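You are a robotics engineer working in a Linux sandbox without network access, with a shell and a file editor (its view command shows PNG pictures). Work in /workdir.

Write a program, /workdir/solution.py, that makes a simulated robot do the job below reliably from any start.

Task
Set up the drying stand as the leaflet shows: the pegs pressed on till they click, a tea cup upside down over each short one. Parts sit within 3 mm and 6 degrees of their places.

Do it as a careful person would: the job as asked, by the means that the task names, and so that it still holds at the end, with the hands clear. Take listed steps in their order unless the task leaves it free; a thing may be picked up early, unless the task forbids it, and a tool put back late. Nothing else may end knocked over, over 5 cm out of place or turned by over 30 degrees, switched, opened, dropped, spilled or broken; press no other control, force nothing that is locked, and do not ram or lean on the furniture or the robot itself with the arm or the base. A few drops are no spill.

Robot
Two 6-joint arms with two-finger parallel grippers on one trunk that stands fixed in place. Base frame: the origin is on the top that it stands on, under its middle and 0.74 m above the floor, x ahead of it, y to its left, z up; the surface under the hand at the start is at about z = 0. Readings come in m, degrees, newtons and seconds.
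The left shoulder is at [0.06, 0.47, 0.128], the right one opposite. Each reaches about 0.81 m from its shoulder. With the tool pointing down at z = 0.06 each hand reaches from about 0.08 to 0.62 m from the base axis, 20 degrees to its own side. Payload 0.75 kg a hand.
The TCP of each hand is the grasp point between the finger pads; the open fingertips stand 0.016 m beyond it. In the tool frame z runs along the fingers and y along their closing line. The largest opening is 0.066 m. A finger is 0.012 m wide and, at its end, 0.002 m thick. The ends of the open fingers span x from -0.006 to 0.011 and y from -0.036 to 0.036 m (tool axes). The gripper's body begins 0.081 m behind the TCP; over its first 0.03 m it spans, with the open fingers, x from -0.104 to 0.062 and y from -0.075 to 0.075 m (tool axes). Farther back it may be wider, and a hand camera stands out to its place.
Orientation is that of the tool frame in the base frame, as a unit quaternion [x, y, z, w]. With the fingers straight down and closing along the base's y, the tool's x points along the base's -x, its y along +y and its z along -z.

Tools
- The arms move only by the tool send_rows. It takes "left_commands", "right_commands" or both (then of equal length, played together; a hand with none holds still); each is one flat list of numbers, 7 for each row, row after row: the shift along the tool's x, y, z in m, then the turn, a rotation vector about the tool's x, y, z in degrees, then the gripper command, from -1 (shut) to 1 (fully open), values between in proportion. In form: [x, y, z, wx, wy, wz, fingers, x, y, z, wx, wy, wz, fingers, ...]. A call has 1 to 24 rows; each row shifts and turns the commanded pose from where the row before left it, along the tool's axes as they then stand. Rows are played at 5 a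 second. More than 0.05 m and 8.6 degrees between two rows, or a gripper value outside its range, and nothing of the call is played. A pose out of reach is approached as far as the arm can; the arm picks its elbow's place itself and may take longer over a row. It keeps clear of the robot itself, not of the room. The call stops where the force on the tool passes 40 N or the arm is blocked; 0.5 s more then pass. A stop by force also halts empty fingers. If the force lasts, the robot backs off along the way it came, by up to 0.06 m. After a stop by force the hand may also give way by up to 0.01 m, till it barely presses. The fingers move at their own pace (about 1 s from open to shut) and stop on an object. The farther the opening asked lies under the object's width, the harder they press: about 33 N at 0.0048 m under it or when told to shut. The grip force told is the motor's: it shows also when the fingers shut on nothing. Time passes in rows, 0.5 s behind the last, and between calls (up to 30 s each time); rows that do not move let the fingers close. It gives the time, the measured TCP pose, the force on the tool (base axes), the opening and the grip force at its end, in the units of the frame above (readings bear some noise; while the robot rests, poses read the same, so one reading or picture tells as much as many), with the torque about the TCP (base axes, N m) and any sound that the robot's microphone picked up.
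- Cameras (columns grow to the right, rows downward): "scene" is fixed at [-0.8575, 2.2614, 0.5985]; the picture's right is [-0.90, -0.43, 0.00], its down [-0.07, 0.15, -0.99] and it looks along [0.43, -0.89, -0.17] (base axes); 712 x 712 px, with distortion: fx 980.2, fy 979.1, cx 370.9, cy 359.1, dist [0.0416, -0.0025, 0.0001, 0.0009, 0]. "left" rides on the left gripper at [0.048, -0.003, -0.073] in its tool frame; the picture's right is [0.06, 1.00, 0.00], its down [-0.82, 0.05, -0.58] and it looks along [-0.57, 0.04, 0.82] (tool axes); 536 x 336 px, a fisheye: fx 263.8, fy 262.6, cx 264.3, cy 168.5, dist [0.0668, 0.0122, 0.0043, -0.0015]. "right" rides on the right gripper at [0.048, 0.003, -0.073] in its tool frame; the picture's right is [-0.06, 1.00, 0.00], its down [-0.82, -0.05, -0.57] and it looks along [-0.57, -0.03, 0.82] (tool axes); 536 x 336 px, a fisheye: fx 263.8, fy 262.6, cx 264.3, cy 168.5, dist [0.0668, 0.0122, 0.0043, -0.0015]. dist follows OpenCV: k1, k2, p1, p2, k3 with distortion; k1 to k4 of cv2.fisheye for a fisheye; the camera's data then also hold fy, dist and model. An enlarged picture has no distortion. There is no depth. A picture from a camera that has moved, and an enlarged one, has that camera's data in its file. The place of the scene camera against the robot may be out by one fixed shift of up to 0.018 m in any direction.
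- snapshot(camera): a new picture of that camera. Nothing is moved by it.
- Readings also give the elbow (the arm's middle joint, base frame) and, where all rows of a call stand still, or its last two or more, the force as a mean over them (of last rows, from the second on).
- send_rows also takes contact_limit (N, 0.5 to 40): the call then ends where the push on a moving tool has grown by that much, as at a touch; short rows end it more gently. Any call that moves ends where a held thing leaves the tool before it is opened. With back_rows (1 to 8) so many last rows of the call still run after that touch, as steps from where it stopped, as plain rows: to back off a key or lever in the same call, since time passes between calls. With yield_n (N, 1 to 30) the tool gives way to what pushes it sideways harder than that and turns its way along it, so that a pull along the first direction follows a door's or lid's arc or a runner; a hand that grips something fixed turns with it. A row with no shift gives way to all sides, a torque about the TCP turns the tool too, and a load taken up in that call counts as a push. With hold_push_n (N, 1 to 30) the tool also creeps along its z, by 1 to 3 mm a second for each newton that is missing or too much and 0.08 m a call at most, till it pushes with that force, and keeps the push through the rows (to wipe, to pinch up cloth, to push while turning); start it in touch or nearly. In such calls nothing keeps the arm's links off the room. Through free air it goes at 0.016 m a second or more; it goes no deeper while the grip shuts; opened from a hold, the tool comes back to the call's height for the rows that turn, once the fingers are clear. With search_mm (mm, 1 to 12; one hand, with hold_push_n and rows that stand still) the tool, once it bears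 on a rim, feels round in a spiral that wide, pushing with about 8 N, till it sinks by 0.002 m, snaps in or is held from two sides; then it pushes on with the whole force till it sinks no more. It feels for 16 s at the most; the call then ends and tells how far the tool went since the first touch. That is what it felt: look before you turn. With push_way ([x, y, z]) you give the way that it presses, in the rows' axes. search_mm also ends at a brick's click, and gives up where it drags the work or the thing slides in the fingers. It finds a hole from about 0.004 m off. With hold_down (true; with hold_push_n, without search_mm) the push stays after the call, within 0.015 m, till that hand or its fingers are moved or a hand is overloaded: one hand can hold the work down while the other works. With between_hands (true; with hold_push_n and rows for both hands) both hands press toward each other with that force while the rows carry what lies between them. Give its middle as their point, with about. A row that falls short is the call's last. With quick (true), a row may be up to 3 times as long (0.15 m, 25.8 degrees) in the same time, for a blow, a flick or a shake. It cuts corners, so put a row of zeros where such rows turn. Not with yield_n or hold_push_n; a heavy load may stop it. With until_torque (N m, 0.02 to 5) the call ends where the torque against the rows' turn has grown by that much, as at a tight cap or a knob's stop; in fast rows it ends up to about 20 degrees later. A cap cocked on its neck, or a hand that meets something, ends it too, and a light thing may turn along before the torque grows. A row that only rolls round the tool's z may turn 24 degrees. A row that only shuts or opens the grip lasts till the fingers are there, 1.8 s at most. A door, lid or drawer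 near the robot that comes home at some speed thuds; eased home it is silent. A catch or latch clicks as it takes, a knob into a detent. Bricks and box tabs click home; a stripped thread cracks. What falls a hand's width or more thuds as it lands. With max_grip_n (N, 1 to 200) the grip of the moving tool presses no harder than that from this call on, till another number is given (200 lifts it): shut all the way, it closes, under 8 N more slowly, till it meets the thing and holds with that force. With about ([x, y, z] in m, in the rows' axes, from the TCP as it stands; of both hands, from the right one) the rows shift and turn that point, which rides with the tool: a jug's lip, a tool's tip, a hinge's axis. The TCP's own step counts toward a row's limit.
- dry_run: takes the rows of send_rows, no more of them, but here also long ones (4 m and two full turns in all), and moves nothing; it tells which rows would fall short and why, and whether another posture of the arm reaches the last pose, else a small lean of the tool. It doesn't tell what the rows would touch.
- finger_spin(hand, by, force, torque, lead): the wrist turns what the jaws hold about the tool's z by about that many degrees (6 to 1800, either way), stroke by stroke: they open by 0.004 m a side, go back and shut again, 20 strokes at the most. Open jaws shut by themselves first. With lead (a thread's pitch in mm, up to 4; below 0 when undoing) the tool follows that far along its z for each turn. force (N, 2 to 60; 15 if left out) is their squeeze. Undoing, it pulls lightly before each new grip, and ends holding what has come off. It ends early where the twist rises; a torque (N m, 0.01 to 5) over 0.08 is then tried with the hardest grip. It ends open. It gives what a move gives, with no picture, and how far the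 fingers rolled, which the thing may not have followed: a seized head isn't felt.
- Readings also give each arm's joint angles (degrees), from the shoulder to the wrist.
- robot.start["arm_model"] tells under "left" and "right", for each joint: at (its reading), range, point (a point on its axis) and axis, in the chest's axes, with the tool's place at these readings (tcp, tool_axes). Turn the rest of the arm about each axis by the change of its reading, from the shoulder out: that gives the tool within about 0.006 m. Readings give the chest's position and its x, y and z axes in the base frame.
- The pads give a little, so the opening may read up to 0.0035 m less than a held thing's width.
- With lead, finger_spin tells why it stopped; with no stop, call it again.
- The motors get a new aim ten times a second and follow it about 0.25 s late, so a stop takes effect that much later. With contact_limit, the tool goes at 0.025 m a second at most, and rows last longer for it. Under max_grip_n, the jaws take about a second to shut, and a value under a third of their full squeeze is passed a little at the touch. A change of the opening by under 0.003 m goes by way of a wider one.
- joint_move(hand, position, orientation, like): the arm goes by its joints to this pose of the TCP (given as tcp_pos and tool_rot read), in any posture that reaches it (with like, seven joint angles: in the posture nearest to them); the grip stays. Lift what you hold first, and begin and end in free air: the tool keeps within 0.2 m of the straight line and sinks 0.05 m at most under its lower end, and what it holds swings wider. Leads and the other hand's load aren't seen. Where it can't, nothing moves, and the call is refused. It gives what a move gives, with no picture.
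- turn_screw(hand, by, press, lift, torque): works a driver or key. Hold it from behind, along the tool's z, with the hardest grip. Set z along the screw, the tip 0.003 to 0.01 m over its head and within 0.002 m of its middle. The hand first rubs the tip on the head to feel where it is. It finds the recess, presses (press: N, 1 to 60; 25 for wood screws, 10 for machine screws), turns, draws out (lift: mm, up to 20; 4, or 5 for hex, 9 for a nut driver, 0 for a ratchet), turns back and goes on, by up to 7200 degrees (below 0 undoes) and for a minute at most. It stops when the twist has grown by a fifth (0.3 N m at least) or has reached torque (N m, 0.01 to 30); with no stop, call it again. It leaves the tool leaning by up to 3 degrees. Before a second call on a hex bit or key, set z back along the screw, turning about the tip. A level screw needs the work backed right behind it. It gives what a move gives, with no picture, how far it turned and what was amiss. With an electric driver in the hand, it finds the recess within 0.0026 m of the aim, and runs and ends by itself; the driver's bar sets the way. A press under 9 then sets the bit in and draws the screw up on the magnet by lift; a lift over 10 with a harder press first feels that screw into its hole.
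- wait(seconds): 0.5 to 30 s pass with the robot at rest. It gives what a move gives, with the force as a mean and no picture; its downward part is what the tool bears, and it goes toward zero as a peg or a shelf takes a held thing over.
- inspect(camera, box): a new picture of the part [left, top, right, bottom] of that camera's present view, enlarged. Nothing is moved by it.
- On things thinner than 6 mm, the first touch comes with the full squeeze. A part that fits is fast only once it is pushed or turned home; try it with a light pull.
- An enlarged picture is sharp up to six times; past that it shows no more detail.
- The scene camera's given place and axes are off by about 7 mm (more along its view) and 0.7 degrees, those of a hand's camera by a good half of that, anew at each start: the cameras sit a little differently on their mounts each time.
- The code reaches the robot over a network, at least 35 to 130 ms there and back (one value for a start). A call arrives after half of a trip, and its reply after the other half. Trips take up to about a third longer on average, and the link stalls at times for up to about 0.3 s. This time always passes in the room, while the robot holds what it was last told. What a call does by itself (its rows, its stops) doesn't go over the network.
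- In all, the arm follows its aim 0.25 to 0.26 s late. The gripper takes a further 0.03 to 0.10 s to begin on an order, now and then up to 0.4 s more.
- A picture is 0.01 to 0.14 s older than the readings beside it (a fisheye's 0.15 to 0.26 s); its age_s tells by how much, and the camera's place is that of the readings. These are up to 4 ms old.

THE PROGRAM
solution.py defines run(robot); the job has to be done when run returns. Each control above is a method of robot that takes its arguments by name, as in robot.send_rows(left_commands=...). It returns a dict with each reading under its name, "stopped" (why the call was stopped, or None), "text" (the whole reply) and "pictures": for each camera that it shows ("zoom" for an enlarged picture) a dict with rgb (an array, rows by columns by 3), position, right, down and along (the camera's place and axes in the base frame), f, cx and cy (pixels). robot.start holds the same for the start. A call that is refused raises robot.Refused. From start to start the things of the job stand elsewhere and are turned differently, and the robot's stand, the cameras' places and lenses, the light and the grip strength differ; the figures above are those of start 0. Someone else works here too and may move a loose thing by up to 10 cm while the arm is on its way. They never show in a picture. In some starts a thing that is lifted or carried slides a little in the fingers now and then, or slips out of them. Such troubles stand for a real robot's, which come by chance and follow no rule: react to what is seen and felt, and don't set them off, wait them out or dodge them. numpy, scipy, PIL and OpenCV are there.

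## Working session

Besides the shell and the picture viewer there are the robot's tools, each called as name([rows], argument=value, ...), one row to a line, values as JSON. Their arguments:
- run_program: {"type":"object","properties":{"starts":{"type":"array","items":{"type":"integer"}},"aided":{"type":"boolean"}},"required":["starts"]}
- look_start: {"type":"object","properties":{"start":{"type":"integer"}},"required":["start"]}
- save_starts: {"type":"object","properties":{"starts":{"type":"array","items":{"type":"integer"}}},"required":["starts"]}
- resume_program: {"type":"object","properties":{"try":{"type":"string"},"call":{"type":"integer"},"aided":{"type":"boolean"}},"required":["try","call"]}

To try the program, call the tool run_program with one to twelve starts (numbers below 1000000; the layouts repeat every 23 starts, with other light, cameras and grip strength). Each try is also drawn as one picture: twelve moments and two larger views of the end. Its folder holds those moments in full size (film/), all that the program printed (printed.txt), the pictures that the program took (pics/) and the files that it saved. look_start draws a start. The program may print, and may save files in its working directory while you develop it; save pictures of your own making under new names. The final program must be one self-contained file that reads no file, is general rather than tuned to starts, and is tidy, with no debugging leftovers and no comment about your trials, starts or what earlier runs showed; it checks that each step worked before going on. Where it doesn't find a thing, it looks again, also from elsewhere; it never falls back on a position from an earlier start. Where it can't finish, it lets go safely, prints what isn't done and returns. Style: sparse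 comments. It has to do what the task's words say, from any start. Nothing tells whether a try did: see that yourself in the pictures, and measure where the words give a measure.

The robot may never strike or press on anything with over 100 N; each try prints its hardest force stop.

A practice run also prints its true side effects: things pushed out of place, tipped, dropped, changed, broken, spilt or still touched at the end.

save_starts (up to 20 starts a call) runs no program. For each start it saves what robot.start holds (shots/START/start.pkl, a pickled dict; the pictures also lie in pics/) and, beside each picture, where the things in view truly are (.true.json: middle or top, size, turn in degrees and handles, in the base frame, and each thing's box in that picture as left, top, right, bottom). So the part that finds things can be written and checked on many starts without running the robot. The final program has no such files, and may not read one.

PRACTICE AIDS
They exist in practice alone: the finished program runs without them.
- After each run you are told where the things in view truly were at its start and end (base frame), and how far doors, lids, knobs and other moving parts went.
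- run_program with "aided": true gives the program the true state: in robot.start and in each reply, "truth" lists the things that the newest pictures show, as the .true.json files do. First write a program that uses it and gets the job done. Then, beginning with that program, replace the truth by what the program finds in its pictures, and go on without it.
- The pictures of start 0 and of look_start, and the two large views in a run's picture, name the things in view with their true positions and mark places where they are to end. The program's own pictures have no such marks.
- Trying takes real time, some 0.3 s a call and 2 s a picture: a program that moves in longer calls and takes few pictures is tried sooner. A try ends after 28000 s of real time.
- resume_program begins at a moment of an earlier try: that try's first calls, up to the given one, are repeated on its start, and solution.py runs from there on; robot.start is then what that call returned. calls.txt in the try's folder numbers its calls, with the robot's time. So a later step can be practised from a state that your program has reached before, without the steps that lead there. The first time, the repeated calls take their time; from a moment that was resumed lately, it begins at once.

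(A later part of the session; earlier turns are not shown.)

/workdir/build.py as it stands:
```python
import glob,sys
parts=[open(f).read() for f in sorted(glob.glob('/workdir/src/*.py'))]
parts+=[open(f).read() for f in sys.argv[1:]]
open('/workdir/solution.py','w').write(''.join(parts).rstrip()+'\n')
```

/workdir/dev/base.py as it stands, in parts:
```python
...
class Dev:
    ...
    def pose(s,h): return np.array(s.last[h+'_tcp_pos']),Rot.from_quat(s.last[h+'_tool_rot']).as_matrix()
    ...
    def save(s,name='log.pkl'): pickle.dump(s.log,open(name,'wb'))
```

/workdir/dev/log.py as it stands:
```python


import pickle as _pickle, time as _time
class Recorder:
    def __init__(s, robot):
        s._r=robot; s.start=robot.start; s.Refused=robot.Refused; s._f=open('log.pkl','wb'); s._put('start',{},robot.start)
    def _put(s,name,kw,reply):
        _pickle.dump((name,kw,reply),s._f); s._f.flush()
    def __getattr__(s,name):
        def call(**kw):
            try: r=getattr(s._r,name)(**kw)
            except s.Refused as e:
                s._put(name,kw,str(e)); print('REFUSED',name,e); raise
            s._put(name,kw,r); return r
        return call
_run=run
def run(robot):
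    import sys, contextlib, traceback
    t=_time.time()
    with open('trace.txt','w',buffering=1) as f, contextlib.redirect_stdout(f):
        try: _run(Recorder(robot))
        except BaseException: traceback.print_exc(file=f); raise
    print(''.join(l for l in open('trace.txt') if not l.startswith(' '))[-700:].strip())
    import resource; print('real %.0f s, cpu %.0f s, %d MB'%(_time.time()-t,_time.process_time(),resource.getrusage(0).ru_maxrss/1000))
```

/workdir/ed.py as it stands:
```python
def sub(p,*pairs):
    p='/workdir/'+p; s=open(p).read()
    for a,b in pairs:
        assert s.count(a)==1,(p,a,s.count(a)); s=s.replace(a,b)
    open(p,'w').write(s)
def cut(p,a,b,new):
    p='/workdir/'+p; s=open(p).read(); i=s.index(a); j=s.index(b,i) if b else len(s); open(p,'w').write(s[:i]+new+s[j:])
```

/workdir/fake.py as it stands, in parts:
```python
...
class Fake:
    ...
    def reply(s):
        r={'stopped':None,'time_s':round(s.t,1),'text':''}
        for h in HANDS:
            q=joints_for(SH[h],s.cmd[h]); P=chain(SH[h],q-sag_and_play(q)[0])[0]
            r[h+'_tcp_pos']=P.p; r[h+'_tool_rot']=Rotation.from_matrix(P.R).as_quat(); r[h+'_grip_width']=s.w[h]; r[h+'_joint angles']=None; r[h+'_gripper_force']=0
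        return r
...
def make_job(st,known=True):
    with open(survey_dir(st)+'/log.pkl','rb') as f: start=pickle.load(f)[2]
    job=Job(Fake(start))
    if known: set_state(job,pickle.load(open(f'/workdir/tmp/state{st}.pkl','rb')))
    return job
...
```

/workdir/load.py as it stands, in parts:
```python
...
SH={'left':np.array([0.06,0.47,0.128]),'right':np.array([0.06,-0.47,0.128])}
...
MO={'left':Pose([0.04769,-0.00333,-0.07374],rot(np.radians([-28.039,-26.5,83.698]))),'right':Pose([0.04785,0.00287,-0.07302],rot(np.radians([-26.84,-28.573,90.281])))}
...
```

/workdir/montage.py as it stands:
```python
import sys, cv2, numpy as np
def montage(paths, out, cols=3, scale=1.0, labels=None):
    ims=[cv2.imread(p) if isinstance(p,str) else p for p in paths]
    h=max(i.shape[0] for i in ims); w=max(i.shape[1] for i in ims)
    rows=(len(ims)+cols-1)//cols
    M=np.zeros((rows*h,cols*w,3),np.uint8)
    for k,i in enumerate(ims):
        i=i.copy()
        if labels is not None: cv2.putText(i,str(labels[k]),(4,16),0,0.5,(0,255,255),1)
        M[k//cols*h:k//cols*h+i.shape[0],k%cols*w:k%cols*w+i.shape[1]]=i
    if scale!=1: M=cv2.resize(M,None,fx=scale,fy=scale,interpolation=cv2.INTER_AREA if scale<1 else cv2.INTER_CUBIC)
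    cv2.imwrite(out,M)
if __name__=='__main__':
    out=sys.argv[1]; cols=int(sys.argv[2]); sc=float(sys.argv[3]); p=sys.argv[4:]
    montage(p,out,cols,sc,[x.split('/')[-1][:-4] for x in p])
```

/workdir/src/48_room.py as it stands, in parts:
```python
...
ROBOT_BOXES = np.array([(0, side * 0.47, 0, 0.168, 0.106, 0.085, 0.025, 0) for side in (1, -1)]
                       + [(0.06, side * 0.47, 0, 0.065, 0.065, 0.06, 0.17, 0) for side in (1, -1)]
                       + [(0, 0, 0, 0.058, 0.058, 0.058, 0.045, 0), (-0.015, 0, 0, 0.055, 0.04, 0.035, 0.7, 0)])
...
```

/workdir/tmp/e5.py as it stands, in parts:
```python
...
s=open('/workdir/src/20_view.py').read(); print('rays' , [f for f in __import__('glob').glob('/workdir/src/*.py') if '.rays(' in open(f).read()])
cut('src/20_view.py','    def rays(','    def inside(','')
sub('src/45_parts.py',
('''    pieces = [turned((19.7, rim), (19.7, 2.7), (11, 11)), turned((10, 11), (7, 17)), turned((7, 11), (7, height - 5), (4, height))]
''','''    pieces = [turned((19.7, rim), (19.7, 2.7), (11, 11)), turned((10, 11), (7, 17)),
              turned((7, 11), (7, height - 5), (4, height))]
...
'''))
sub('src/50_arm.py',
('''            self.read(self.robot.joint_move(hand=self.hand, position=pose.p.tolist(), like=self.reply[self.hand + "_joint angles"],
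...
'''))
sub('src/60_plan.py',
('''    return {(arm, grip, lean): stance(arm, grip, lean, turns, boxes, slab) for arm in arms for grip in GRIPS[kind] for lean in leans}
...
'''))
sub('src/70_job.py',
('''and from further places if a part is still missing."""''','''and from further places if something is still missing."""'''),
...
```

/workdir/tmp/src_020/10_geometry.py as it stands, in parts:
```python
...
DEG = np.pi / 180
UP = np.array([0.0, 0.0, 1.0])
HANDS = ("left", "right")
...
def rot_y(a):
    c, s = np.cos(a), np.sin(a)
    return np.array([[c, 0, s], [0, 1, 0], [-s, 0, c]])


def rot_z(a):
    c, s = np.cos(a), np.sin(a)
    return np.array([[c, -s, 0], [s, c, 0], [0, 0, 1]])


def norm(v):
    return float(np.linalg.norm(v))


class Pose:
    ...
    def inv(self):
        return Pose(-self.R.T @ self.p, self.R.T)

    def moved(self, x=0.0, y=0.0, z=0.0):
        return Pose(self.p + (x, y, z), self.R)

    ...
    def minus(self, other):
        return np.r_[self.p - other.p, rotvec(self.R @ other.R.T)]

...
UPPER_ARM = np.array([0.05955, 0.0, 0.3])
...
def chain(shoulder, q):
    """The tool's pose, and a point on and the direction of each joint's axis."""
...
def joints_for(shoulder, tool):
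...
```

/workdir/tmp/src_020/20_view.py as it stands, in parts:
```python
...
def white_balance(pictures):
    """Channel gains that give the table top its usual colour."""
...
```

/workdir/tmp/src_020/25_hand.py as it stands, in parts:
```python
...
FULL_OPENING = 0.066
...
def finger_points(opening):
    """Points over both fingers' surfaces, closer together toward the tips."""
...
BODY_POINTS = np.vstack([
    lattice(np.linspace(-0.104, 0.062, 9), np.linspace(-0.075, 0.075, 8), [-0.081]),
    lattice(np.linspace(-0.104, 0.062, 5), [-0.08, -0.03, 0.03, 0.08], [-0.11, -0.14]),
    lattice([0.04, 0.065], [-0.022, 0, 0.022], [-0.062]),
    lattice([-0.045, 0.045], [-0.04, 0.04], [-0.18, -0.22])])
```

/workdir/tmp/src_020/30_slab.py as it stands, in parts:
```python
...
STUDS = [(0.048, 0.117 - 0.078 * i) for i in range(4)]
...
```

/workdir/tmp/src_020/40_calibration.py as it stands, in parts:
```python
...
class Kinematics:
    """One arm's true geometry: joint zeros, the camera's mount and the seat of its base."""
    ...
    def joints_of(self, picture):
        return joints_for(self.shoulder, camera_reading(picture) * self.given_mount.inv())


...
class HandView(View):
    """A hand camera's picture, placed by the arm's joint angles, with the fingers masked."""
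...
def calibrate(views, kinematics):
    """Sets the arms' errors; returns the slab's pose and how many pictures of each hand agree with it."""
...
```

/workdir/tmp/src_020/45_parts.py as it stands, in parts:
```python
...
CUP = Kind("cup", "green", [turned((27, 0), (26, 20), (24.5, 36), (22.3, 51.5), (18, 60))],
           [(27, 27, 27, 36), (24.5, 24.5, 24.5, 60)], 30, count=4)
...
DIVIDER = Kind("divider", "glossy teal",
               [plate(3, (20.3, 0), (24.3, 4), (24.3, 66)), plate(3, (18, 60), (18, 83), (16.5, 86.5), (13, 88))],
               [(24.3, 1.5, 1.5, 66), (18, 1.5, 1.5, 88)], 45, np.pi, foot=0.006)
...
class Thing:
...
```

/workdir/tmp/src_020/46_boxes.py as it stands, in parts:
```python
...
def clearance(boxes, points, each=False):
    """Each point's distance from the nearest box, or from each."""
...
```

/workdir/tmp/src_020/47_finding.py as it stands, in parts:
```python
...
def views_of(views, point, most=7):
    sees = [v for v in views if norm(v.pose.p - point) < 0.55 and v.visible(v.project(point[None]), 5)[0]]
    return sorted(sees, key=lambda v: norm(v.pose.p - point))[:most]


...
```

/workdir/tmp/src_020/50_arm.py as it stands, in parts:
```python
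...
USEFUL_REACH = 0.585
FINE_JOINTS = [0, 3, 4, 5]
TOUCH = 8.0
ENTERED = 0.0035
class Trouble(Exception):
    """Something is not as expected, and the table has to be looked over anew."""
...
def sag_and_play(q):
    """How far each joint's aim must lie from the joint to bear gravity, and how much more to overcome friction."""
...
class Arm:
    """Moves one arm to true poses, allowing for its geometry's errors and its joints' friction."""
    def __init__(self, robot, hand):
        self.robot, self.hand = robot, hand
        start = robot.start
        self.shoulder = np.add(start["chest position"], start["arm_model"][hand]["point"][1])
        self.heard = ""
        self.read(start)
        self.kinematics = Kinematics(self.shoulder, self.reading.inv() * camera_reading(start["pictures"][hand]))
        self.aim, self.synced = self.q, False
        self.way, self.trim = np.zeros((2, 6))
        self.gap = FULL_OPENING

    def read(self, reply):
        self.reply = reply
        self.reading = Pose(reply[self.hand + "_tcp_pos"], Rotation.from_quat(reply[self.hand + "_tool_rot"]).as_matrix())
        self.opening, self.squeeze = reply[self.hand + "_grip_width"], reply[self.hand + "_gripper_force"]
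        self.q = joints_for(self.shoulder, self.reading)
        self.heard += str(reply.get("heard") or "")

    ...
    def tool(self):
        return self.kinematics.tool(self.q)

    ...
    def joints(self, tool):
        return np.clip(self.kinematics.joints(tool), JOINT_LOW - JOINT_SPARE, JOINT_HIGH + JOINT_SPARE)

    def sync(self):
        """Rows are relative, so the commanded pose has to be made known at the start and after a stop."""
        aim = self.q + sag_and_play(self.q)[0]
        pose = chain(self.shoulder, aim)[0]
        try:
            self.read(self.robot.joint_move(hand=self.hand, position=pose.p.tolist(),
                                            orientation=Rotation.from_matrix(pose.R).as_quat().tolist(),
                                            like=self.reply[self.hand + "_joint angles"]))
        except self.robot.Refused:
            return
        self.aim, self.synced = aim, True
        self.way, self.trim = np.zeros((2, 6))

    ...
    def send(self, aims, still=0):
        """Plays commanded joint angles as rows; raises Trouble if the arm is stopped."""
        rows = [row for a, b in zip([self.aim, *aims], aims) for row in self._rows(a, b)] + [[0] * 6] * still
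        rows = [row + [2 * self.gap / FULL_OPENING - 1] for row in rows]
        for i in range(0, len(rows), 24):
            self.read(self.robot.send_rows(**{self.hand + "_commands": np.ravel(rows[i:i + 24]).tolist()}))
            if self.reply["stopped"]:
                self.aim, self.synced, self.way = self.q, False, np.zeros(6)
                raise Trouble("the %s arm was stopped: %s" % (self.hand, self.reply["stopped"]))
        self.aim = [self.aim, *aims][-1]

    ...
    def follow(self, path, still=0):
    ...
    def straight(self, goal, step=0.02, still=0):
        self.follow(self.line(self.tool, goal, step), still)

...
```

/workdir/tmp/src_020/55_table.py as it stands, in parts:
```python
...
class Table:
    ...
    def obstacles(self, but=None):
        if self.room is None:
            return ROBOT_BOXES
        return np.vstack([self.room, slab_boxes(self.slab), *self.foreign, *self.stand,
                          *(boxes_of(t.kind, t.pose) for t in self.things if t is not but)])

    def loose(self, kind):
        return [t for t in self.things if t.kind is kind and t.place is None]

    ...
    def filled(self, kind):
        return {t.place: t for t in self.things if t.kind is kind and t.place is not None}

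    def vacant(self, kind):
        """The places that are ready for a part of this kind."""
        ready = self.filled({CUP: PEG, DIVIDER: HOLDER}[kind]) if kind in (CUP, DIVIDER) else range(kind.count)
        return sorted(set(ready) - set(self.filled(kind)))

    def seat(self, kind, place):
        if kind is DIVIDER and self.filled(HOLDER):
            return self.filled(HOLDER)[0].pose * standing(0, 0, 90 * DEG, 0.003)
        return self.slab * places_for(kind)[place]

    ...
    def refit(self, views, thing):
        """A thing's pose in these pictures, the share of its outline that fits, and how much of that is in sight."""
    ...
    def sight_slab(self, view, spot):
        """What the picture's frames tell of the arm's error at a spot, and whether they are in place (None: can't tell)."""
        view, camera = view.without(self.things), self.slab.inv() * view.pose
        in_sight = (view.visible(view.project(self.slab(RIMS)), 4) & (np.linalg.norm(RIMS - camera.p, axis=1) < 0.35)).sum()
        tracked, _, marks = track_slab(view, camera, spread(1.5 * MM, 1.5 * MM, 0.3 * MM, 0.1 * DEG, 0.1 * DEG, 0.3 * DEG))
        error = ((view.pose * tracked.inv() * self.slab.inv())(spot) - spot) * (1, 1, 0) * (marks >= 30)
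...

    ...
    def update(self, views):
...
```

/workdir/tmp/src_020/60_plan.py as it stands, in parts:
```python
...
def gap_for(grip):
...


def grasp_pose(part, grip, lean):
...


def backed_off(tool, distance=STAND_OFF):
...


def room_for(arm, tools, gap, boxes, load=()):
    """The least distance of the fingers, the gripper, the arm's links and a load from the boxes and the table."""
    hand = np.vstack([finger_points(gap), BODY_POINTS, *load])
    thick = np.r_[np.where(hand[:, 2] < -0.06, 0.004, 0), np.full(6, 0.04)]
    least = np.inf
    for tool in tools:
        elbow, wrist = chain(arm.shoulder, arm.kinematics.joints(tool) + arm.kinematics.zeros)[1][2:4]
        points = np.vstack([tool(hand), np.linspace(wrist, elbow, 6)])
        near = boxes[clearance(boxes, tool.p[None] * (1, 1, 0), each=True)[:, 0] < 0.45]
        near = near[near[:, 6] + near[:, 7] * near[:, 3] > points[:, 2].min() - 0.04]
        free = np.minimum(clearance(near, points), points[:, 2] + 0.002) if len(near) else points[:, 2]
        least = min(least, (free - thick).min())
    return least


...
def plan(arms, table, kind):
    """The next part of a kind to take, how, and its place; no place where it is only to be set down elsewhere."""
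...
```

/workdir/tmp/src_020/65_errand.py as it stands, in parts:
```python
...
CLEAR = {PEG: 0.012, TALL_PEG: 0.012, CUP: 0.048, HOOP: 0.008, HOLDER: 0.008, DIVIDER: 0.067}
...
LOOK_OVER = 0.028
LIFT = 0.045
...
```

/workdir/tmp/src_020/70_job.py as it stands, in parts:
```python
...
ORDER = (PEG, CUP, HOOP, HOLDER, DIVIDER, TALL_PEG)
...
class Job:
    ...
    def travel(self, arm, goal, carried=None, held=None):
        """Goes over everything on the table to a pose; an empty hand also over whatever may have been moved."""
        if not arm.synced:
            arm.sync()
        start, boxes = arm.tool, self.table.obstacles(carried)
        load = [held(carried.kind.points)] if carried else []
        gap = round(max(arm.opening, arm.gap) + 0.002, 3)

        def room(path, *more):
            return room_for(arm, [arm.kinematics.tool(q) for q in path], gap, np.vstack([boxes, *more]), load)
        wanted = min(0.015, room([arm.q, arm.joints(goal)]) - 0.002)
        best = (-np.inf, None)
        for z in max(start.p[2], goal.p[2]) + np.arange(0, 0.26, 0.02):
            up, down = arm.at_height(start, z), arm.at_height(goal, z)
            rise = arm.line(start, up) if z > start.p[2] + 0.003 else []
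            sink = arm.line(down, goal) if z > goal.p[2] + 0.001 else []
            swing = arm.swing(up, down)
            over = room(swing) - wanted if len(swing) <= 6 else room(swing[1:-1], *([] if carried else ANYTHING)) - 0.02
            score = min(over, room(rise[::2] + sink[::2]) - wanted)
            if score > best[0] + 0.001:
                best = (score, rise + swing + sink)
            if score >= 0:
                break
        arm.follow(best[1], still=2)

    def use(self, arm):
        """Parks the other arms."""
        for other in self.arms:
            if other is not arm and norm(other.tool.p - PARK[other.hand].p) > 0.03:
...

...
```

```bash
cd /workdir; export OMP_NUM_THREADS=1 OPENBLAS_NUM_THREADS=1; cat > t70.py <<'EOF'
from load import *
B,F=pickle.load(open('tmp/guard.pkl','rb'))
B=[(h,g,Pose(p,R)) for h,g,p,R,s,st in B]; F=[(h,g,Pose(p,R)) for h,g,p,R in F]
def G(h,b,r,top):
    p=b(finger_points(0.066)); return np.maximum(np.linalg.norm(p[:,:2]-SH[h][:2],axis=1)-r,p[:,2]-top).min()
def old(h,g,b): return min(clearance(ROBOT_BOXES,b(finger_points(round((g+1)/2*0.066,4)))).min(),clearance(ROBOT_BOXES,b(BODY_POINTS)).min()-0.004)
ob=np.array([old(*s) for s in B]); of=np.array([old(*s) for s in F]); own=np.array([norm(b.p[:2]-SH[h][:2])<norm(b.p[:2]) for h,g,b in B])
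for r,top in ((0.105,0.087),(0.108,0.087),(0.11,0.087),(0.11,0.09),(0.112,0.09)):
    gb=np.array([G(h,b,r,top) for h,g,b in B]); gf=np.array([G(h,b,r,top) for h,g,b in F])
    e=np.minimum(gb,ob)*1e3; print(r,top,np.percentile(gb[own]*1e3,[1,5,25,50,75,95]).round(1),'union',np.percentile(e[own],[50,75,90,95,99,100]).round(1),'lost of free',((gf<0.003)&(of>0.003)).sum(),(of>0.003).sum())
for i in np.argsort(-e)[:8]:
    h,g,b=B[i]; print(round(e[i],1),h,g,(b.p-SH[h]*(1,1,0)).round(3),np.degrees(joints_for(SH[h],b)).round())
EOF
python t70.py
```

```text
0.105 0.087 [-10.7  -6.   -0.1   3.7   6.9  12.7] union [-0.9  4.4  7.6  9.5 13.2 16.4] lost of free 131 7941
0.108 0.087 [-11.8  -8.   -1.9   1.9   5.   10.2] union [-2.2  2.6  5.5  6.9 10.4 16.4] lost of free 189 7941
0.11 0.087 [-13.8  -9.4  -3.    0.8   3.7   8.4] union [-3.1  1.6  4.   5.5  8.6 16.4] lost of free 235 7941
0.11 0.09 [-14.3 -10.2  -4.2  -0.5   2.6   8.1] union [-4.   0.5  3.2  5.   8.6 16.4] lost of free 273 7941
0.112 0.09 [-15.8 -11.7  -5.3  -1.6   1.4   6.3] union [-5.  -0.6  1.9  3.1  6.6 16.4] lost of free 328 7941
16.4 left -0.25 [0.17  0.028 0.029] [ 10. -30.  70.  -1.  38.   4.]
8.3 left -0.25 [0.107 0.089 0.074] [ 35. -12.  50.   4.  80.   6.]
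8.2 left 1.0 [0.13  0.082 0.081] [  10.   -1.   45.   17.   89. -163.]
7.9 right 1.0 [0.138 0.057 0.051] [ 40.  -4.  50. -13.  77. 164.]
7.7 left 1.0 [0.106 0.111 0.046] [  24.    5.   47.   17.   81. -165.]
7.7 left -0.25 [ 0.095 -0.102  0.071] [-41. -12.  50.  -4.  79.  -7.]
7.6 right 0.2 [0.113 0.107 0.068] [  19.    0.   47.   19.   85. -161.]
7.0 right 0.2 [0.132 0.061 0.051] [ 40.  -4.  50. -11.  78. 166.]
```

```bash
cd /workdir; PYTHONPATH=. python - <<'EOF'
from ed import *
sub('src/50_arm.py',
('''FINE_JOINTS = [0, 3, 4, 5]
''','''# The robot won't let its fingers, taken as open, into a cylinder round the arm's foot.
GUARD_RADIUS, GUARD_TOP = 0.11, 0.09
FINE_JOINTS = [0, 3, 4, 5]
'''),
('''        self.gap = FULL_OPENING

''','''        self.gap, self.caution = FULL_OPENING, 0.0

'''),
('''    def sync(self):
        """Rows are relative, so the commanded pose has to be made known at the start and after a stop."""
''','''    def links(self, q):
        """Points along the forearm, and the upper arm's knee."""
        q = q + self.kinematics.zeros
        elbow, wrist = chain(self.shoulder, q)[1][2:4]
        return np.vstack([np.linspace(wrist, elbow, 6), self.shoulder + rot_z(q[0]) @ rot_y(q[1]) @ (UPPER_ARM * UP)])

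    def room_to_guard(self, q):
        points = chain(self.shoulder, q)[0](finger_points(FULL_OPENING))
        outside = np.linalg.norm(points[:, :2] - self.shoulder[:2], axis=1) - GUARD_RADIUS
        return np.maximum(outside, points[:, 2] - GUARD_TOP).min() - self.caution

    def halt(self, why):
        self.aim, self.synced, self.way = self.q, False, np.zeros(6)
        raise Trouble("the %s arm didn't get there: %s" % (self.hand, why))

    def sync(self):
        """Rows are relative, so the commanded pose has to be made known at the start and after a halt."""
'''),
('''raises Trouble if the arm is stopped."""''','''raises Trouble if the arm is stopped or falls short."""'''),
('''            if self.reply["stopped"]:
                self.aim, self.synced, self.way = self.q, False, np.zeros(6)
                raise Trouble("the %s arm was stopped: %s" % (self.hand, self.reply["stopped"]))
''','''            if "meet the robot" in self.reply["text"]:
                self.caution += 0.004
            if self.reply["stopped"] or "out of reach" in self.reply["text"]:
                self.halt(self.reply["stopped"] or "a row fell short")
'''))
sub('src/60_plan.py',
('''and a load from the boxes and the table."""''','''and a load from all they must keep off."""'''),
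('np.full(6, 0.04)]','np.full(6, 0.04), 0.02]'),
('''        elbow, wrist = chain(arm.shoulder, arm.kinematics.joints(tool) + arm.kinematics.zeros)[1][2:4]
        points = np.vstack([tool(hand), np.linspace(wrist, elbow, 6)])
''','''        q = arm.kinematics.joints(tool)
        points = np.vstack([tool(hand), arm.links(q)])
'''),
('[:, 0] < 0.45]','[:, 0] < 0.55]'),
('least = min(least, (free - thick).min())','least = min(least, (free - thick).min(), arm.room_to_guard(q))'))
sub('src/70_job.py',
('''        arm.follow(best[1], still=2)
''','''        arm.follow(best[1], still=2)
        off = arm.tool.minus(arm.kinematics.tool(best[1][-1]))
        if norm(off[:3]) > 0.015 or norm(off[3:]) > 2 * DEG:
            arm.halt("it ended off its path")
'''))
EOF
for f in t32 t40 t54 t55 t56 t57 t58 t59 t60 t61; do echo "== $f: $(wc -l < $f.py)"; head -c 420 $f.py; echo; done; cat fake.py
```

```text
== t32: 9
exec(open('load.py').read())
cv2.setNumThreads(1)
import resource
for st in map(int,sys.argv[1:]):
    arms,K,views,gains,slab,L=load_survey(st,False); del L; t=time.process_time()
    tb=Table(); tb.locate_slab(views,K); tb.update(views); t1=time.process_time()
    old=load_found(st); d=[min([norm(p.p-t.pose.p) for t in tb.things if t.kind is k]+[1]) for k,p in old]
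    print(st,len(tb.things),'%.1f mm'%(1e3*max(d))
== t40: 23
import glob,re,numpy as np,sys
np.set_printoptions(precision=1,suppress=True,linewidth=170)
rows=[]
for d in sorted(sum([glob.glob('runs/%s_start*'%r) for r in sys.argv[1:]],[])):
    L=open(d+'/trace.txt').read().split('\n'); kind=None
    v=lambda l:np.array(re.search(r'\[(.*?)\]',l).group(1).split(),float)
    for i,l in enumerate(L):
        if l.startswith(' PLAN'): kind=l.split()[1]; hand='left' if ' left ' in 
== t54: 28
exec(open('fake.py').read().split("if __name__")[0])
def surveys(d):
    """views and the state before each update"""
    L=readlog(d); arms={h:Arm(Stub(L[0][2]),h) for h in HANDS}; S=readlog(d+'/states.pkl'); c=S[-1]
    for h in HANDS: arms[h].kinematics.set(c[h])
    pics=[]
    for n,kw,r in L:
        if n=='snapshot': pics.append((kw['camera'],r['pictures'][kw['camera']],now))
        elif not isinstance(r,str)
== t55: 14
exec(open('t54.py').read().split("if __name__=='__main__':\n  rows")[0])
DBG=True
rows=[]
for a in sys.argv[1:]:
    d,k=a.split(':'); S,start=surveys('runs/'+d); V,st,t,n=S[int(k)]; V=V()[:24]
    job=Job(Fake(start)); set_state(job,st); tb=job.table
    tb.things=[t for t in tb.things if tb.confirm(V,t)]; old=list(tb.things)
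    print(a,[(k.name,tb.missing(k)) for k in KINDS if tb.missing(k)]); t0=time.process_time
== t56: 12
exec(open('fake.py').read().split("if __name__")[0])
for st in map(int,sys.argv[1:]):
    job=make_job(st); o='%d:'%st
    for kind in ORDER[:3]:
        while job.table.vacant(kind):
            thing,m,place=plan(job.arms,job.table,kind)
            if kind is HOOP or m.grip.handicap:
                o+=' %s%s%s%.1f%s'%('' if place is not None else 'RELAY-',kind.name[0],m.arm.hand[0],m.cost,'T' if m.grip.handicap e
== t57: 20
exec(open('t54.py').read().split("if __name__=='__main__':\n  rows")[0])
def desc(thing,m,place):
    t0=grasp_pose(m.source,m.grip,m.lean); t1=grasp_pose(m.target,m.grip,m.lean)
    return '%s tilt %.0f %s %s cost %.1f rel %.0f slant %.0f->%.0f h %.0f to %s tilt %.0f place %s'%(thing.kind.name,thing.pose.tilt/DEG,thing.pose(CUP.core).round(2),m.arm.hand,m.cost,m.lean/DEG,np.degrees(np.arccos(-t0.R[2,2])),np.degrees(
== t58: 16
exec(open('t57.py').read().split("if __name__=='__main__':\n  for a")[0])
ok=0;n=0
for seed in map(int,sys.argv[1:]):
    rng=np.random.default_rng(seed); st=seed%23; job=make_job(st); tb=job.table
    for i,t in enumerate(tb.loose(PEG)): t.place=i; t.pose=tb.seat(PEG,i)
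    k=rng.integers(0,4); cups=tb.loose(CUP); rng.shuffle(cups)
    for i in range(k): cups[i].place=i; cups[i].pose=tb.seat(CUP,i)
    c=cups[k]; a,
== t59: 19
exec(open('t54.py').read().split("if __name__=='__main__':\n  rows")[0])
d='runs/018_start3'; S,start=surveys(d); V,st,t,n=S[4]; V=V(); job=Job(Fake(start)); set_state(job,S[5][1]); tb=job.table
tb.foreign=[]; tb.foreign=find_foreign([v.without(tb.things) for v in V],tb.obstacles()); print(tb.foreign); th=tb.loose(PEG)[0]; print(th.pose.p)
p=th.pose(PEG.core); vs=sorted([v for v in V if v.inside(v.project(p[None]),5)
== t60: 16
exec(open('fake.py').read().split("if __name__")[0])
rows=[]
for st in map(int,sys.argv[1:]):
    arms,K,V,gains,slab,L=load_survey(st); job=make_job(st); tb=job.table; V=[v.without(tb.things) for v in V]
    ims=[]
    for z in (0.003,0.06,0.125,0.17):
        s,w=likeness_map(V,'other',z); s=s*(w+0.1)/(w+1e-6)
        im=np.dstack([s*255,s*255,s*255]).astype(np.uint8); im[w<0.3]=(90,0,0); im[(s>0.85)&(w>0.3)]=(150,
== t61: 20
exec(open('fake.py').read().split("if __name__")[0])
n=bad=0
for st in map(int,sys.argv[1:]):
    rng=np.random.default_rng(st); job=make_job(st); tb=job.table
    for kind in ORDER:
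        for th in tb.loose(kind):
            if kind is DIVIDER: continue
            p0=th.pose; boxes=tb.obstacles(th)
            for rep in range(6):
                for _ in range(100):
                    a=rng.random()*6.283; pos
"""Dry run with a fake robot: checks rows' limits and travel scores without pictures."""
exec(open('load.py').read())
class Fake:
    class Refused(Exception): pass
    def __init__(s,start):
        s.start=start; s.t=0; s.cmd={h:reading(start,h) for h in HANDS}; s.w={h:0.066 for h in HANDS}
    def reply(s):
        r={'stopped':None,'time_s':round(s.t,1),'text':''}
        for h in HANDS:
            q=joints_for(SH[h],s.cmd[h]); P=chain(SH[h],q-sag_and_play(q)[0])[0]
            r[h+'_tcp_pos']=P.p; r[h+'_tool_rot']=Rotation.from_matrix(P.R).as_quat(); r[h+'_grip_width']=s.w[h]; r[h+'_joint angles']=None; r[h+'_gripper_force']=0
        return r
    def joint_move(s,hand,position,orientation,like): s.cmd[hand]=Pose(position,Rotation.from_quat(orientation).as_matrix()); return s.reply()
    def send_rows(s,**kw):
        (k,v),=kw.items(); h=k.split('_')[0]; v=np.reshape(v,(-1,7)); assert len(v)<=24
        for row in v:
            assert norm(row[:3])<=0.05 and norm(row[3:6])<=8.6 and abs(row[6])<=1
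            s.cmd[h]=s.cmd[h]*Pose(row[:3],rot(row[3:6]*DEG)); s.w[h]=(row[6]+1)*0.033
        s.t+=0.2*len(v)+0.6; return s.reply()
    def snapshot(s,camera): return {'pictures':{camera:None}}
def set_state(job,c):
    tb=job.table; tb.slab=Pose(*c['slab']); tb.room=c['room']; tb.foreign=c['foreign']; tb.stand=c['stand']; job.gains=c['gains']; tb.things=[]
    for a in job.arms: a.kinematics.set(c[a.hand])
    for n,p,R,place in c['things']: tb.things.append(Thing(KN[n],Pose(p,R))); tb.things[-1].place=place
def make_job(st,known=True):
    with open(survey_dir(st)+'/log.pkl','rb') as f: start=pickle.load(f)[2]
    job=Job(Fake(start))
    if known: set_state(job,pickle.load(open(f'/workdir/tmp/state{st}.pkl','rb')))
    return job
if __name__=='__main__':
  for st in map(int,sys.argv[1:]):
    true=make_job(st); job=make_job(st,False); job.gains=true.gains; job.view=lambda *a:None; boxes=true.table.obstacles(); worst=[]
    f=Arm.follow
    def follow(a,path,still=0):
        ta=true.arms[HANDS.index(a.hand)]; worst.append((round(room_for(ta,[ta.kinematics.tool(q) for q in path],0.066,boxes),3),a.hand,len(worst))); f(a,path,still)
    Arm.follow=follow
    for a in job.arms[::-1]: job.look_round(a,LOOKS[a.hand])
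    job.use(None); Arm.follow=f
    o='%d survey %.0f s %s | '%(st,job.robot.t,sorted(worst)[:2]); job=true; t=time.process_time()
    for kind in ORDER:
        while job.table.vacant(kind):
            thing,m,place=plan(job.arms,job.table,kind); o+=' %s%s%.0f'%('' if place is not None else 'RELAY-',m.arm.hand[0],m.cost)
            thing.place=place; thing.pose=m.target
    print(o,'%.0f s'%(time.process_time()-t),flush=True)
```

```bash
cd /workdir; export OMP_NUM_THREADS=1 OPENBLAS_NUM_THREADS=1; cat > t71.py <<'EOF'
"""whole job on the fake robot: least guard, knee and obstacle room over all rows; parts optionally moved toward the arm's foot"""
exec(open('fake.py').read().split("if __name__")[0])
shuffle=sys.argv[1]=='m'; W={}
f=Arm.follow
def follow(a,path,still=0):
    tb=job.table; wall=tb.room[1][1]+tb.room[1][4]
    W['guard']=min(W.get('guard',9),min(a.room_to_guard(q) for q in path))
    W['knee']=min(W.get('knee',9),min(a.links(q)[-1][1]-wall for q in path))
    W['room']=min(W.get('room',9),room_for(a,[a.kinematics.tool(q) for q in path],W['gap'],tb.obstacles(W['thing'])))
    f(a,path,still)
Arm.follow=follow
for seed in map(int,sys.argv[2:]):
    st=seed%23; job=make_job(st); tb=job.table; rng=np.random.default_rng(seed); o='%d:'%seed; t0=time.process_time()
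    job.view=lambda *a:None
    if shuffle:
        for th in tb.things:
            if th.kind is DIVIDER or norm(th.pose.p[:2]-SH['right'][:2])>0.3: continue
            boxes=tb.obstacles(th); c=[]
            for _ in range(12):
                a=rng.random()*6.283; p=th.pose.moved(*(rng.uniform(0.03,0.1)*np.array([np.cos(a),np.sin(a)])))
                if clearance(boxes,p(th.kind.points)).min()>0.005: c.append(p)
            if c and rng.random()<0.6: th.pose=min(c,key=lambda p:norm(p.p-SH['right']))
    W.update(thing=None,gap=0.066); job.use(None)
    for kind in ORDER:
        n=0
        while tb.vacant(kind) and n<10:
            n+=1
            try: thing,m,place=plan(job.arms,tb,kind)
            except Trouble as e:
                o+=' NOWAY %s %s'%(kind.name,[t.pose.p[:2].round(3) for t in tb.loose(kind)]); 
                for t in tb.loose(kind): t.place=tb.vacant(kind)[0]; t.pose=tb.seat(kind,t.place)
                continue
            W.clear(); W.update(thing=None,gap=0.066); job.use(m.arm); a=m.arm; a.gap=gap_for(m.grip); W.update(thing=thing,gap=a.gap)
            tool=grasp_pose(m.source,m.grip,m.lean); held=tool.inv()*m.source
            job.travel(a,backed_off(tool)); a.straight(tool); a.straight(tool.moved(z=LIFT))
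            job.travel(a,m.target.moved(z=CLEAR[kind]+LOOK_OVER)*held.inv(),thing,held)
            a.straight(m.target*held.inv()); a.straight(backed_off(a.tool))
            if W['guard']<0.014 or W['knee']<0.03 or W['room']<0.004 or m.cost>6 or place is None:
                o+='\n    %s%s %s %s cost %.1f lean %.0f guard %.0f knee %.0f room %.0f'%('' if place is not None else 'RELAY ',kind.name,m.source.p[:2].round(3),a.hand,m.cost,m.lean/DEG,W['guard']*1e3,W['knee']*1e3,W['room']*1e3)
            thing.place=place; thing.pose=m.target
    print(o,'(%.0f s)'%(time.process_time()-t0),flush=True)
EOF
(timeout 570 python t71.py n $(seq 0 11) > tmp/a.txt 2>&1 &  timeout 570 python t71.py n $(seq 12 22) > tmp/b.txt 2>&1; wait); cat tmp/a.txt tmp/b.txt
```

```text
Traceback (most recent call last):
  File "/workdir/t71.py", line 35, in <module>
    job.travel(a,backed_off(tool)); a.straight(tool); a.straight(tool.moved(z=LIFT))
    ~~~~~~~~~~^^^^^^^^^^^^^^^^^^^^
  File "/workdir/src/70_job.py", line 60, in travel
    arm.halt("it ended off its path")
    ~~~~~~~~^^^^^^^^^^^^^^^^^^^^^^^^^
  File "/workdir/src/50_arm.py", line 80, in halt
    raise Trouble("the %s arm didn't get there: %s" % (self.hand, why))
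Trouble: the right arm didn't get there: it ended off its path
Traceback (most recent call last):
  File "/workdir/t71.py", line 36, in <module>
    job.travel(a,m.target.moved(z=CLEAR[kind]+LOOK_OVER)*held.inv(),thing,held)
    ~~~~~~~~~~^^^^^^^^^^^^^^^^^^^^^^^^^^^^^^^^^^^^^^^^^^^^^^^^^^^^^^^^^^^^^^^^^
  File "/workdir/src/70_job.py", line 60, in travel
    arm.halt("it ended off its path")
    ~~~~~~~~^^^^^^^^^^^^^^^^^^^^^^^^^
  File "/workdir/src/50_arm.py", line 80, in halt
    raise Trouble("the %s arm didn't get there: %s" % (self.hand, why))
Trouble: the left arm didn't get there: it ended off its path
```

```bash
cd /workdir; export OMP_NUM_THREADS=1 OPENBLAS_NUM_THREADS=1; PYTHONPATH=. python - <<'EOF'
from ed import *
sub('src/70_job.py',('> 0.015 or norm(off[3:]) > 2 * DEG','> 0.02 or norm(off[3:]) > 3 * DEG'))
sub('fake.py',("s.w={h:0.066 for h in HANDS}\n","s.w={h:0.066 for h in HANDS}; s.q={h:joints_for(SH[h],s.cmd[h]) for h in HANDS}\n    def drag(s,h):\n        q=joints_for(SH[h],s.cmd[h]); sag,play=sag_and_play(q); s.q[h]=np.clip(s.q[h],q-sag-play,q-sag+play)\n"),
("q=joints_for(SH[h],s.cmd[h]); P=chain(SH[h],q-sag_and_play(q)[0])[0]","s.drag(h); P=chain(SH[h],s.q[h])[0]"),
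("s.w[h]=(row[6]+1)*0.033\n","s.w[h]=(row[6]+1)*0.033; s.drag(h)\n"))
EOF
(timeout 570 python t71.py n $(seq 0 11) > tmp/a.txt 2>&1 &  timeout 570 python t71.py n $(seq 12 22) > tmp/b.txt 2>&1; wait); cat tmp/a.txt tmp/b.txt
```

```text
0:
    RELAY hoop [0.534 0.037] left cost 3.4 lean 35 guard 372 knee 1071 room 25 (50 s)
1:
    RELAY hoop [0.573 0.165] left cost 6.0 lean 35 guard 273 knee 1037 room 6 (48 s)
2:
    spoon holder [ 0.195 -0.36 ] right cost 1.6 lean -15 guard 13 knee 135 room 9
    divider [0.228 0.172] right cost 6.7 lean 35 guard 193 knee 236 room 4 (35 s)
3:
    hoop [0.345 0.29 ] left cost 3.0 lean 35 guard 157 knee 1005 room 3
    divider [0.219 0.219] left cost 8.0 lean 45 guard 63 knee 183 room 7 (33 s)
4:
    divider [0.18  0.164] right cost 5.0 lean 35 guard 187 knee 263 room 4 (37 s)
5: (27 s)
6: (27 s)
7: (24 s)
8: (25 s)
9: (26 s)
10: (29 s)
11:
    RELAY hoop [0.354 0.194] left cost 2.5 lean -15 guard 262 knee 1076 room 13 (31 s)
12:
    RELAY hoop [0.587 0.206] left cost 2.9 lean -28 guard 253 knee 1018 room 16 (51 s)
13: (44 s)
14: (37 s)
15:
    spoon holder [ 0.05  -0.294] right cost 0.4 lean 0 guard 28 knee 25 room 5 (34 s)
16: (34 s)
17:
    RELAY hoop [0.571 0.203] left cost 2.6 lean 24 guard 159 knee 1011 room 24 (29 s)
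18: (27 s)
19:
    short peg [0.105 0.122] right cost 0.6 lean -15 guard 158 knee 183 room 2
    short peg [ 0.146 -0.347] right cost 1.8 lean 0 guard 9 knee 40 room 7 (29 s)
20:
    tall peg [ 0.076 -0.339] right cost 0.9 lean -15 guard 11 knee 140 room 11 (27 s)
21: (25 s)
22: (26 s)
```

```bash
cd /workdir; export OMP_NUM_THREADS=1 OPENBLAS_NUM_THREADS=1; (timeout 575 python t71.py m $(seq 23 34) > tmp/a.txt 2>&1 &  timeout 575 python t71.py m $(seq 35 45) > tmp/b.txt 2>&1; wait); cat tmp/a.txt tmp/b.txt | grep -v -E "hoop|divider"
```

```text
23:
24:
25:
    spoon holder [ 0.198 -0.391] right cost 5.9 lean -28 guard 4 knee 145 room 4
26:
    spoon holder [ 0.111 -0.316] right cost 0.4 lean 0 guard 24 knee 22 room 2
27:
28:
    spoon holder [ 0.193 -0.576] right cost 3.5 lean 35 guard 10 knee 289 room 9 (30 s)
29: (29 s)
30: (28 s)
31: (35 s)
32: (31 s)
33: (41 s)
34:
35:
36:
    cup [ 0.2   -0.597] right cost 0.2 lean 0 guard 13 knee 289 room 13 (34 s)
37:
    spoon holder [ 0.036 -0.288] right cost 0.8 lean 0 guard 12 knee 167 room 12 (33 s)
38: (35 s)
39: (36 s)
40:
41:
    short peg [ 0.195 -0.332] right cost 1.0 lean -15 guard 12 knee 180 room 12 (30 s)
42:
    short peg [0.105 0.122] right cost 0.6 lean -15 guard 158 knee 183 room 2
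    RELAY short peg [ 0.144 -0.287] right cost 2.8 lean 0 guard 36 knee 67 room 36 (42 s)
43:
    short peg [ 0.185 -0.404] right cost 0.4 lean -15 guard 14 knee 234 room 14
    tall peg [ 0.076 -0.339] right cost 0.9 lean -15 guard 11 knee 140 room 11 (30 s)
44:
    short peg [ 0.194 -0.433] right cost 2.2 lean 0 guard 9 knee 240 room 7 (32 s)
45: (36 s)
```

```bash
cd /workdir; export OMP_NUM_THREADS=1 OPENBLAS_NUM_THREADS=1; cat runs/021_start128/pics/009_right.json | head -c 700; echo; cat > tmp/truth021.txt <<'EOF'
117 394 -114 -87 436 5 448 -227 443 -150 439 -72
119 352 -149 -91 402 -32 398 -267 399 -110 398 -187
120 349 -178 -88 393 -60 400 -293 396 -137 399 -214
121 377 -32 -86 421 9 417 87 432 -145 426 -68
122 401 -179 -88 447 -139 445 -60 449 -216 451 -294
124 372 -108 -89 421 -224 421 -146 419 -68 418 9
125 386 -122 -94 426 -241 441 -8 436 -85 432 -164
126 394 -206 -87 436 -86 449 -320 440 -164 445 -243
127 363 -82 -91 409 -122 407 -199 411 -42 414 34
128 379 -200 -89 424 -158 429 -315 424 -83 427 -238
129 353 -236 -100 380 -359 419 -129 394 -282 407 -206
130 363 -66 -87 405 53 417 -180 409 -23 412 -102
EOF
cat > t72.py <<'EOF'
from load import *
cv2.setNumThreads(1)
def pics_of(d):
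    out=[]
    for f in sorted(glob.glob(d+'/pics/*_left.json')+glob.glob(d+'/pics/*_right.json'),key=lambda f:int(os.path.basename(f).split('_')[0])):
        p=json.load(open(f)); p['rgb']=cv2.imread(f[:-4]+'png')[...,::-1]; out.append((f.split('_')[-1][:-5],p))
    return out
if __name__=='__main__':
  T={int(l.split()[0]):np.array(l.split()[1:],float) for l in open('tmp/truth021.txt')}
  for st in map(int,sys.argv[1:]):
    d='runs/021_start%d'%st; P=pics_of(d)[2:]; K={h:Kinematics(SH[h],MO[h]) for h in HANDS}
    first=P[:24]; gains={h:white_balance([p for g,p in first if g==h]) for h in HANDS}
    mk=lambda S:[HandView(p,gains[h],h,K[h],K[h].joints_of(p),0.066) for h,p in S]
    slab,agree=calibrate(mk(first),K)
    tb=Table(); tb.slab=slab
    for kind in ORDER:
        for i in range(kind.count): t=Thing(kind,tb.seat(kind,i)); t.place=i; tb.things.append(t)
    V=mk(P[-9:]); v=T[st]; yaw=np.clip(slab.yaw,np.radians(v[2]+89.5),np.radians(v[2]+90.5)); c,s=np.cos(yaw),np.sin(yaw)
    Q=(v[3:].reshape(-1,2)-v[:2])@np.array([[c,-s],[s,c]]); Q=Q[np.argsort(-Q[:,1])]-[(48,117-78*i) for i in range(4)]
    rows=[]
    for i,t in tb.filled(CUP).items():
        vs=views_of(V,t.pose(CUP.core)); pose,share,n=tb.refit(vs,t); e=slab.inv()(pose.p)-(*STUDS[i],0.02)
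        err=np.mean([tb.sight_slab(x,t.pose.p)[0] for x in vs],0)@slab.R
        rows.append((st,i,*Q[i],*(e[:2]*1e3),*(err[:2]*1e3),share,len(vs)))
    np.save('tmp/cups%d.npy'%st,rows); print(np.array(rows).round(2),flush=True)
EOF
(python t72.py 117 119 120 121 122 124 > tmp/a.txt 2>&1 &  python t72.py 125 126 127 128 129 130 > tmp/b.txt 2>&1; wait); cat tmp/a.txt tmp/b.txt | head -60; python - <<'EOF'
import numpy as np,glob
R=np.vstack([np.load(f) for f in glob.glob('/workdir/tmp/cups1??.npy')])
print('truth',R[:,2:4].mean(0),R[:,2:4].std(0)); print('est',R[:,4:6].mean(0),R[:,4:6].std(0)); d=R[:,2:4]-R[:,4:6]; print('diff',d.mean(0),d.std(0)); d=d+R[:,6:8]; print('diff corrected',d.mean(0),d.std(0))
EOF
```

```text
[[117.     0.     0.51  -0.5    0.29  -0.04   0.15  -0.17   0.95   5.  ]
 [117.     1.    -0.75   0.45  -1.4    0.27   0.     0.     0.78   2.  ]
 [117.     2.    -1.06   0.35  -0.59   0.65  -0.16  -0.14   0.71   5.  ]
 [117.     3.    -0.32   1.19   0.22   1.07  -0.14  -0.14   0.81   5.  ]]
[[119.     0.    -0.21   0.92   0.48  -0.45  -0.25  -0.09   0.89   5.  ]
 [119.     1.    -1.74   0.88  -0.95   0.29  -0.13   0.05   0.76   5.  ]
 [119.     2.    -1.29   1.87  -1.23   1.07  -0.25  -0.05   0.68   6.  ]
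 [119.     3.     0.22  -0.11  -0.22  -1.2   -0.31  -0.14   0.84   4.  ]]
[[120.     0.     0.58  -0.81  -0.37  -0.63  -0.27  -0.14   0.92   5.  ]
 [120.     1.     0.57   0.13   0.28  -0.1   -0.15  -0.03   0.81   5.  ]
 [120.     2.     0.55   1.07   1.31   0.19  -0.2   -0.05   0.8    6.  ]
 [120.     3.    -1.53   0.09  -0.16  -0.91  -0.41  -0.13   0.88   4.  ]]
[[121.     0.     0.33  -1.13  -0.69  -0.37   0.15  -0.12   0.93   4.  ]
 [121.     1.    -1.21  -1.22  -0.98  -0.3    0.15  -0.1    0.84   5.  ]
 [121.     2.    -1.67  -0.38   0.01   0.04  -0.04  -0.     0.62   5.  ]
 [121.     3.    -1.14   0.39   0.01   0.1   -0.1   -0.14   0.84   5.  ]]
[[122.     0.    -0.9    0.81  -0.19  -0.05   0.26  -0.24   0.92   5.  ]
 [122.     1.    -0.97  -0.22  -0.16  -0.68   0.06  -0.37   0.83   5.  ]
 [122.     2.    -0.98   0.76   0.07  -0.09   0.03  -0.37   0.72   5.  ]
 [122.     3.    -1.03   0.73  -0.57  -0.48   0.38  -0.24   0.85   2.  ]]
[[124.     0.     1.05  -1.24   0.17  -0.62  -0.14  -0.     0.95   4.  ]
 [124.     1.     0.03  -0.24   0.44   0.09  -0.22   0.02   0.72   5.  ]
 [124.     2.    -0.01  -0.27   1.12   0.26  -0.14   0.17   0.78   4.  ]
 [124.     3.    -2.05  -0.24  -0.07  -0.44  -0.06   0.09   0.84   5.  ]]
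[[125.     0.    -0.8    0.44  -0.06  -0.49   0.05  -0.09   0.93   6.  ]
 [125.     1.    -0.6    1.28   0.08   0.47   0.11   0.18   0.73   3.  ]
 [125.     2.     0.72   0.19   0.71  -0.     0.11  -0.01   0.74   5.  ]
 [125.     3.    -0.08   0.96  -0.01  -0.54   0.16  -0.01   0.8    5.  ]]
[[126.     0.     0.75   0.42   0.74  -0.31   0.21  -0.19   0.92   4.  ]
 [126.     1.     0.31   0.32   0.83  -0.17   0.07  -0.15   0.8    5.  ]
 [126.     2.     0.82  -0.84   0.95  -1.24   0.01  -0.15   0.73   5.  ]
 [126.     3.     0.43   0.06   0.77  -0.91   0.1   -0.02   0.83   2.  ]]
[[127.     0.    -0.05   0.3    0.64  -0.83   0.03  -0.27   0.89   4.  ]
 [127.     1.    -1.06   2.24  -0.52   1.51  -0.07  -0.12   0.74   5.  ]
 [127.     2.    -0.97   0.22  -0.01  -0.32   0.02  -0.06   0.74   4.  ]
 [127.     3.    -0.95   1.19  -0.29   0.67   0.02  -0.01   0.85   5.  ]]
[[128.     0.     0.05  -1.22  -0.38  -0.92   0.09  -0.09   0.92   4.  ]
 [128.     1.    -1.92   1.81  -1.23   1.01  -0.01  -0.2    0.8    5.  ]
 [128.     2.    -1.01  -0.24  -0.85  -1.71   0.    -0.2    0.71   5.  ]
 [128.     3.    -1.03   0.73  -0.82  -0.42   0.07  -0.21   0.77   2.  ]]
[[129.     0.    -1.09  -0.36  -0.88   0.08   0.09   0.13   0.91   4.  ]
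 [129.     1.     0.13  -0.28   0.15   0.05  -0.01   0.17   0.81   5.  ]
 [129.     2.     0.2    0.62   0.86   0.65  -0.11   0.15   0.67   4.  ]
 [129.     3.    -0.54   0.36  -0.19   0.16   0.01   0.07   0.83   2.  ]]
[[130.     0.     0.21  -0.38  -0.09  -0.23   0.04   0.03   0.95   6.  ]
 [130.     1.     0.2    1.52   0.49   0.95   0.08  -0.06   0.77   4.  ]
 [130.     2.    -0.97   0.47  -0.29   0.21   0.07  -0.03   0.74   5.  ]
 [130.     3.    -0.08   0.31   0.03  -0.2    0.09  -0.06   0.85   5.  ]]
truth [-0.42457762  0.27881068] [0.79864752 0.80407074]
est [-0.05358225 -0.10137976] [0.63245938 0.64713523]
diff [-0.37099537  0.38019044] [0.62062556 0.61662811]
diff corrected [-0.38266161  0.30616148] [0.65397177 0.57962478]cat: runs/021_start128/pics/009_right.json: No such file or directory
```

```bash
cd /workdir; python - <<'EOF'
import numpy as np
# slab x y yaw, tall peg, holder, hoops
D=[(394,-114,-87,359,-238,355,-162,346,-24,350,-97,345,12,349,-61),(352,-149,-91,308,-270,310,-194,310,-56,310,-92,311,-20,310,-128),
(349,-178,-88,311,-301,308,-225,303,-51,304,-87,306,-158,305,-123),(377,-32,-86,342,-157,338,-81,333,-15,331,21,327,93,329,57),
(401,-179,-88,363,-302,360,-225,357,-124,358,-160,356,-88,354,-52),(372,-108,-89,332,-231,330,-155,329,-89,329,-53,327,19,328,-17),
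(386,-122,-94,336,-241,341,-165,348,-64,345,-99,350,-28,352,8),(394,-206,-87,360,-330,355,-254,349,-153,351,-189,345,-81,347,-117),
(363,-82,-91,318,-203,319,-127,323,11,322,-25,324,47,321,-60),(379,-200,-89,340,-323,338,-247,335,-109,337,-181,334,-72,336,-145),
(353,-236,-100,291,-349,303,-275,315,-210,328,-139,334,-103,322,-175),(363,-66,-87,327,-190,324,-114,320,-48,316,24,315,60,318,-12)]
M=np.array([(-42,-122),(-42,-46)]+[(-42,128-36*i) for i in range(4)]); E=[]
for d in D:
    P=np.array(d[3:]).reshape(-1,2)-d[:2]; P[2:]=P[2:][np.argsort(-P[2:,1])]
    best=min(np.radians(d[2]+90+np.linspace(-.5,.5,41)),key=lambda a:np.var(P@np.array([[np.cos(a),-np.sin(a)],[np.sin(a),np.cos(a)]])-M,axis=0).sum())
    a=best; E.append(P@np.array([[np.cos(a),-np.sin(a)],[np.sin(a),np.cos(a)]])-M)
print(np.mean(E,0).round(2).T, np.mean(E,(0,1)).round(2), np.abs(E).max())
EOF
python build.py dev/trace.py dev/log.py; cp -r src tmp/src_024
```

```text
[[-0.07 -0.15 -0.07 -0.17 -0.02 -0.31]
 [ 0.05  0.11  0.16  0.01 -0.14  0.11]] [-0.13  0.05] 1.4217598771319118
```

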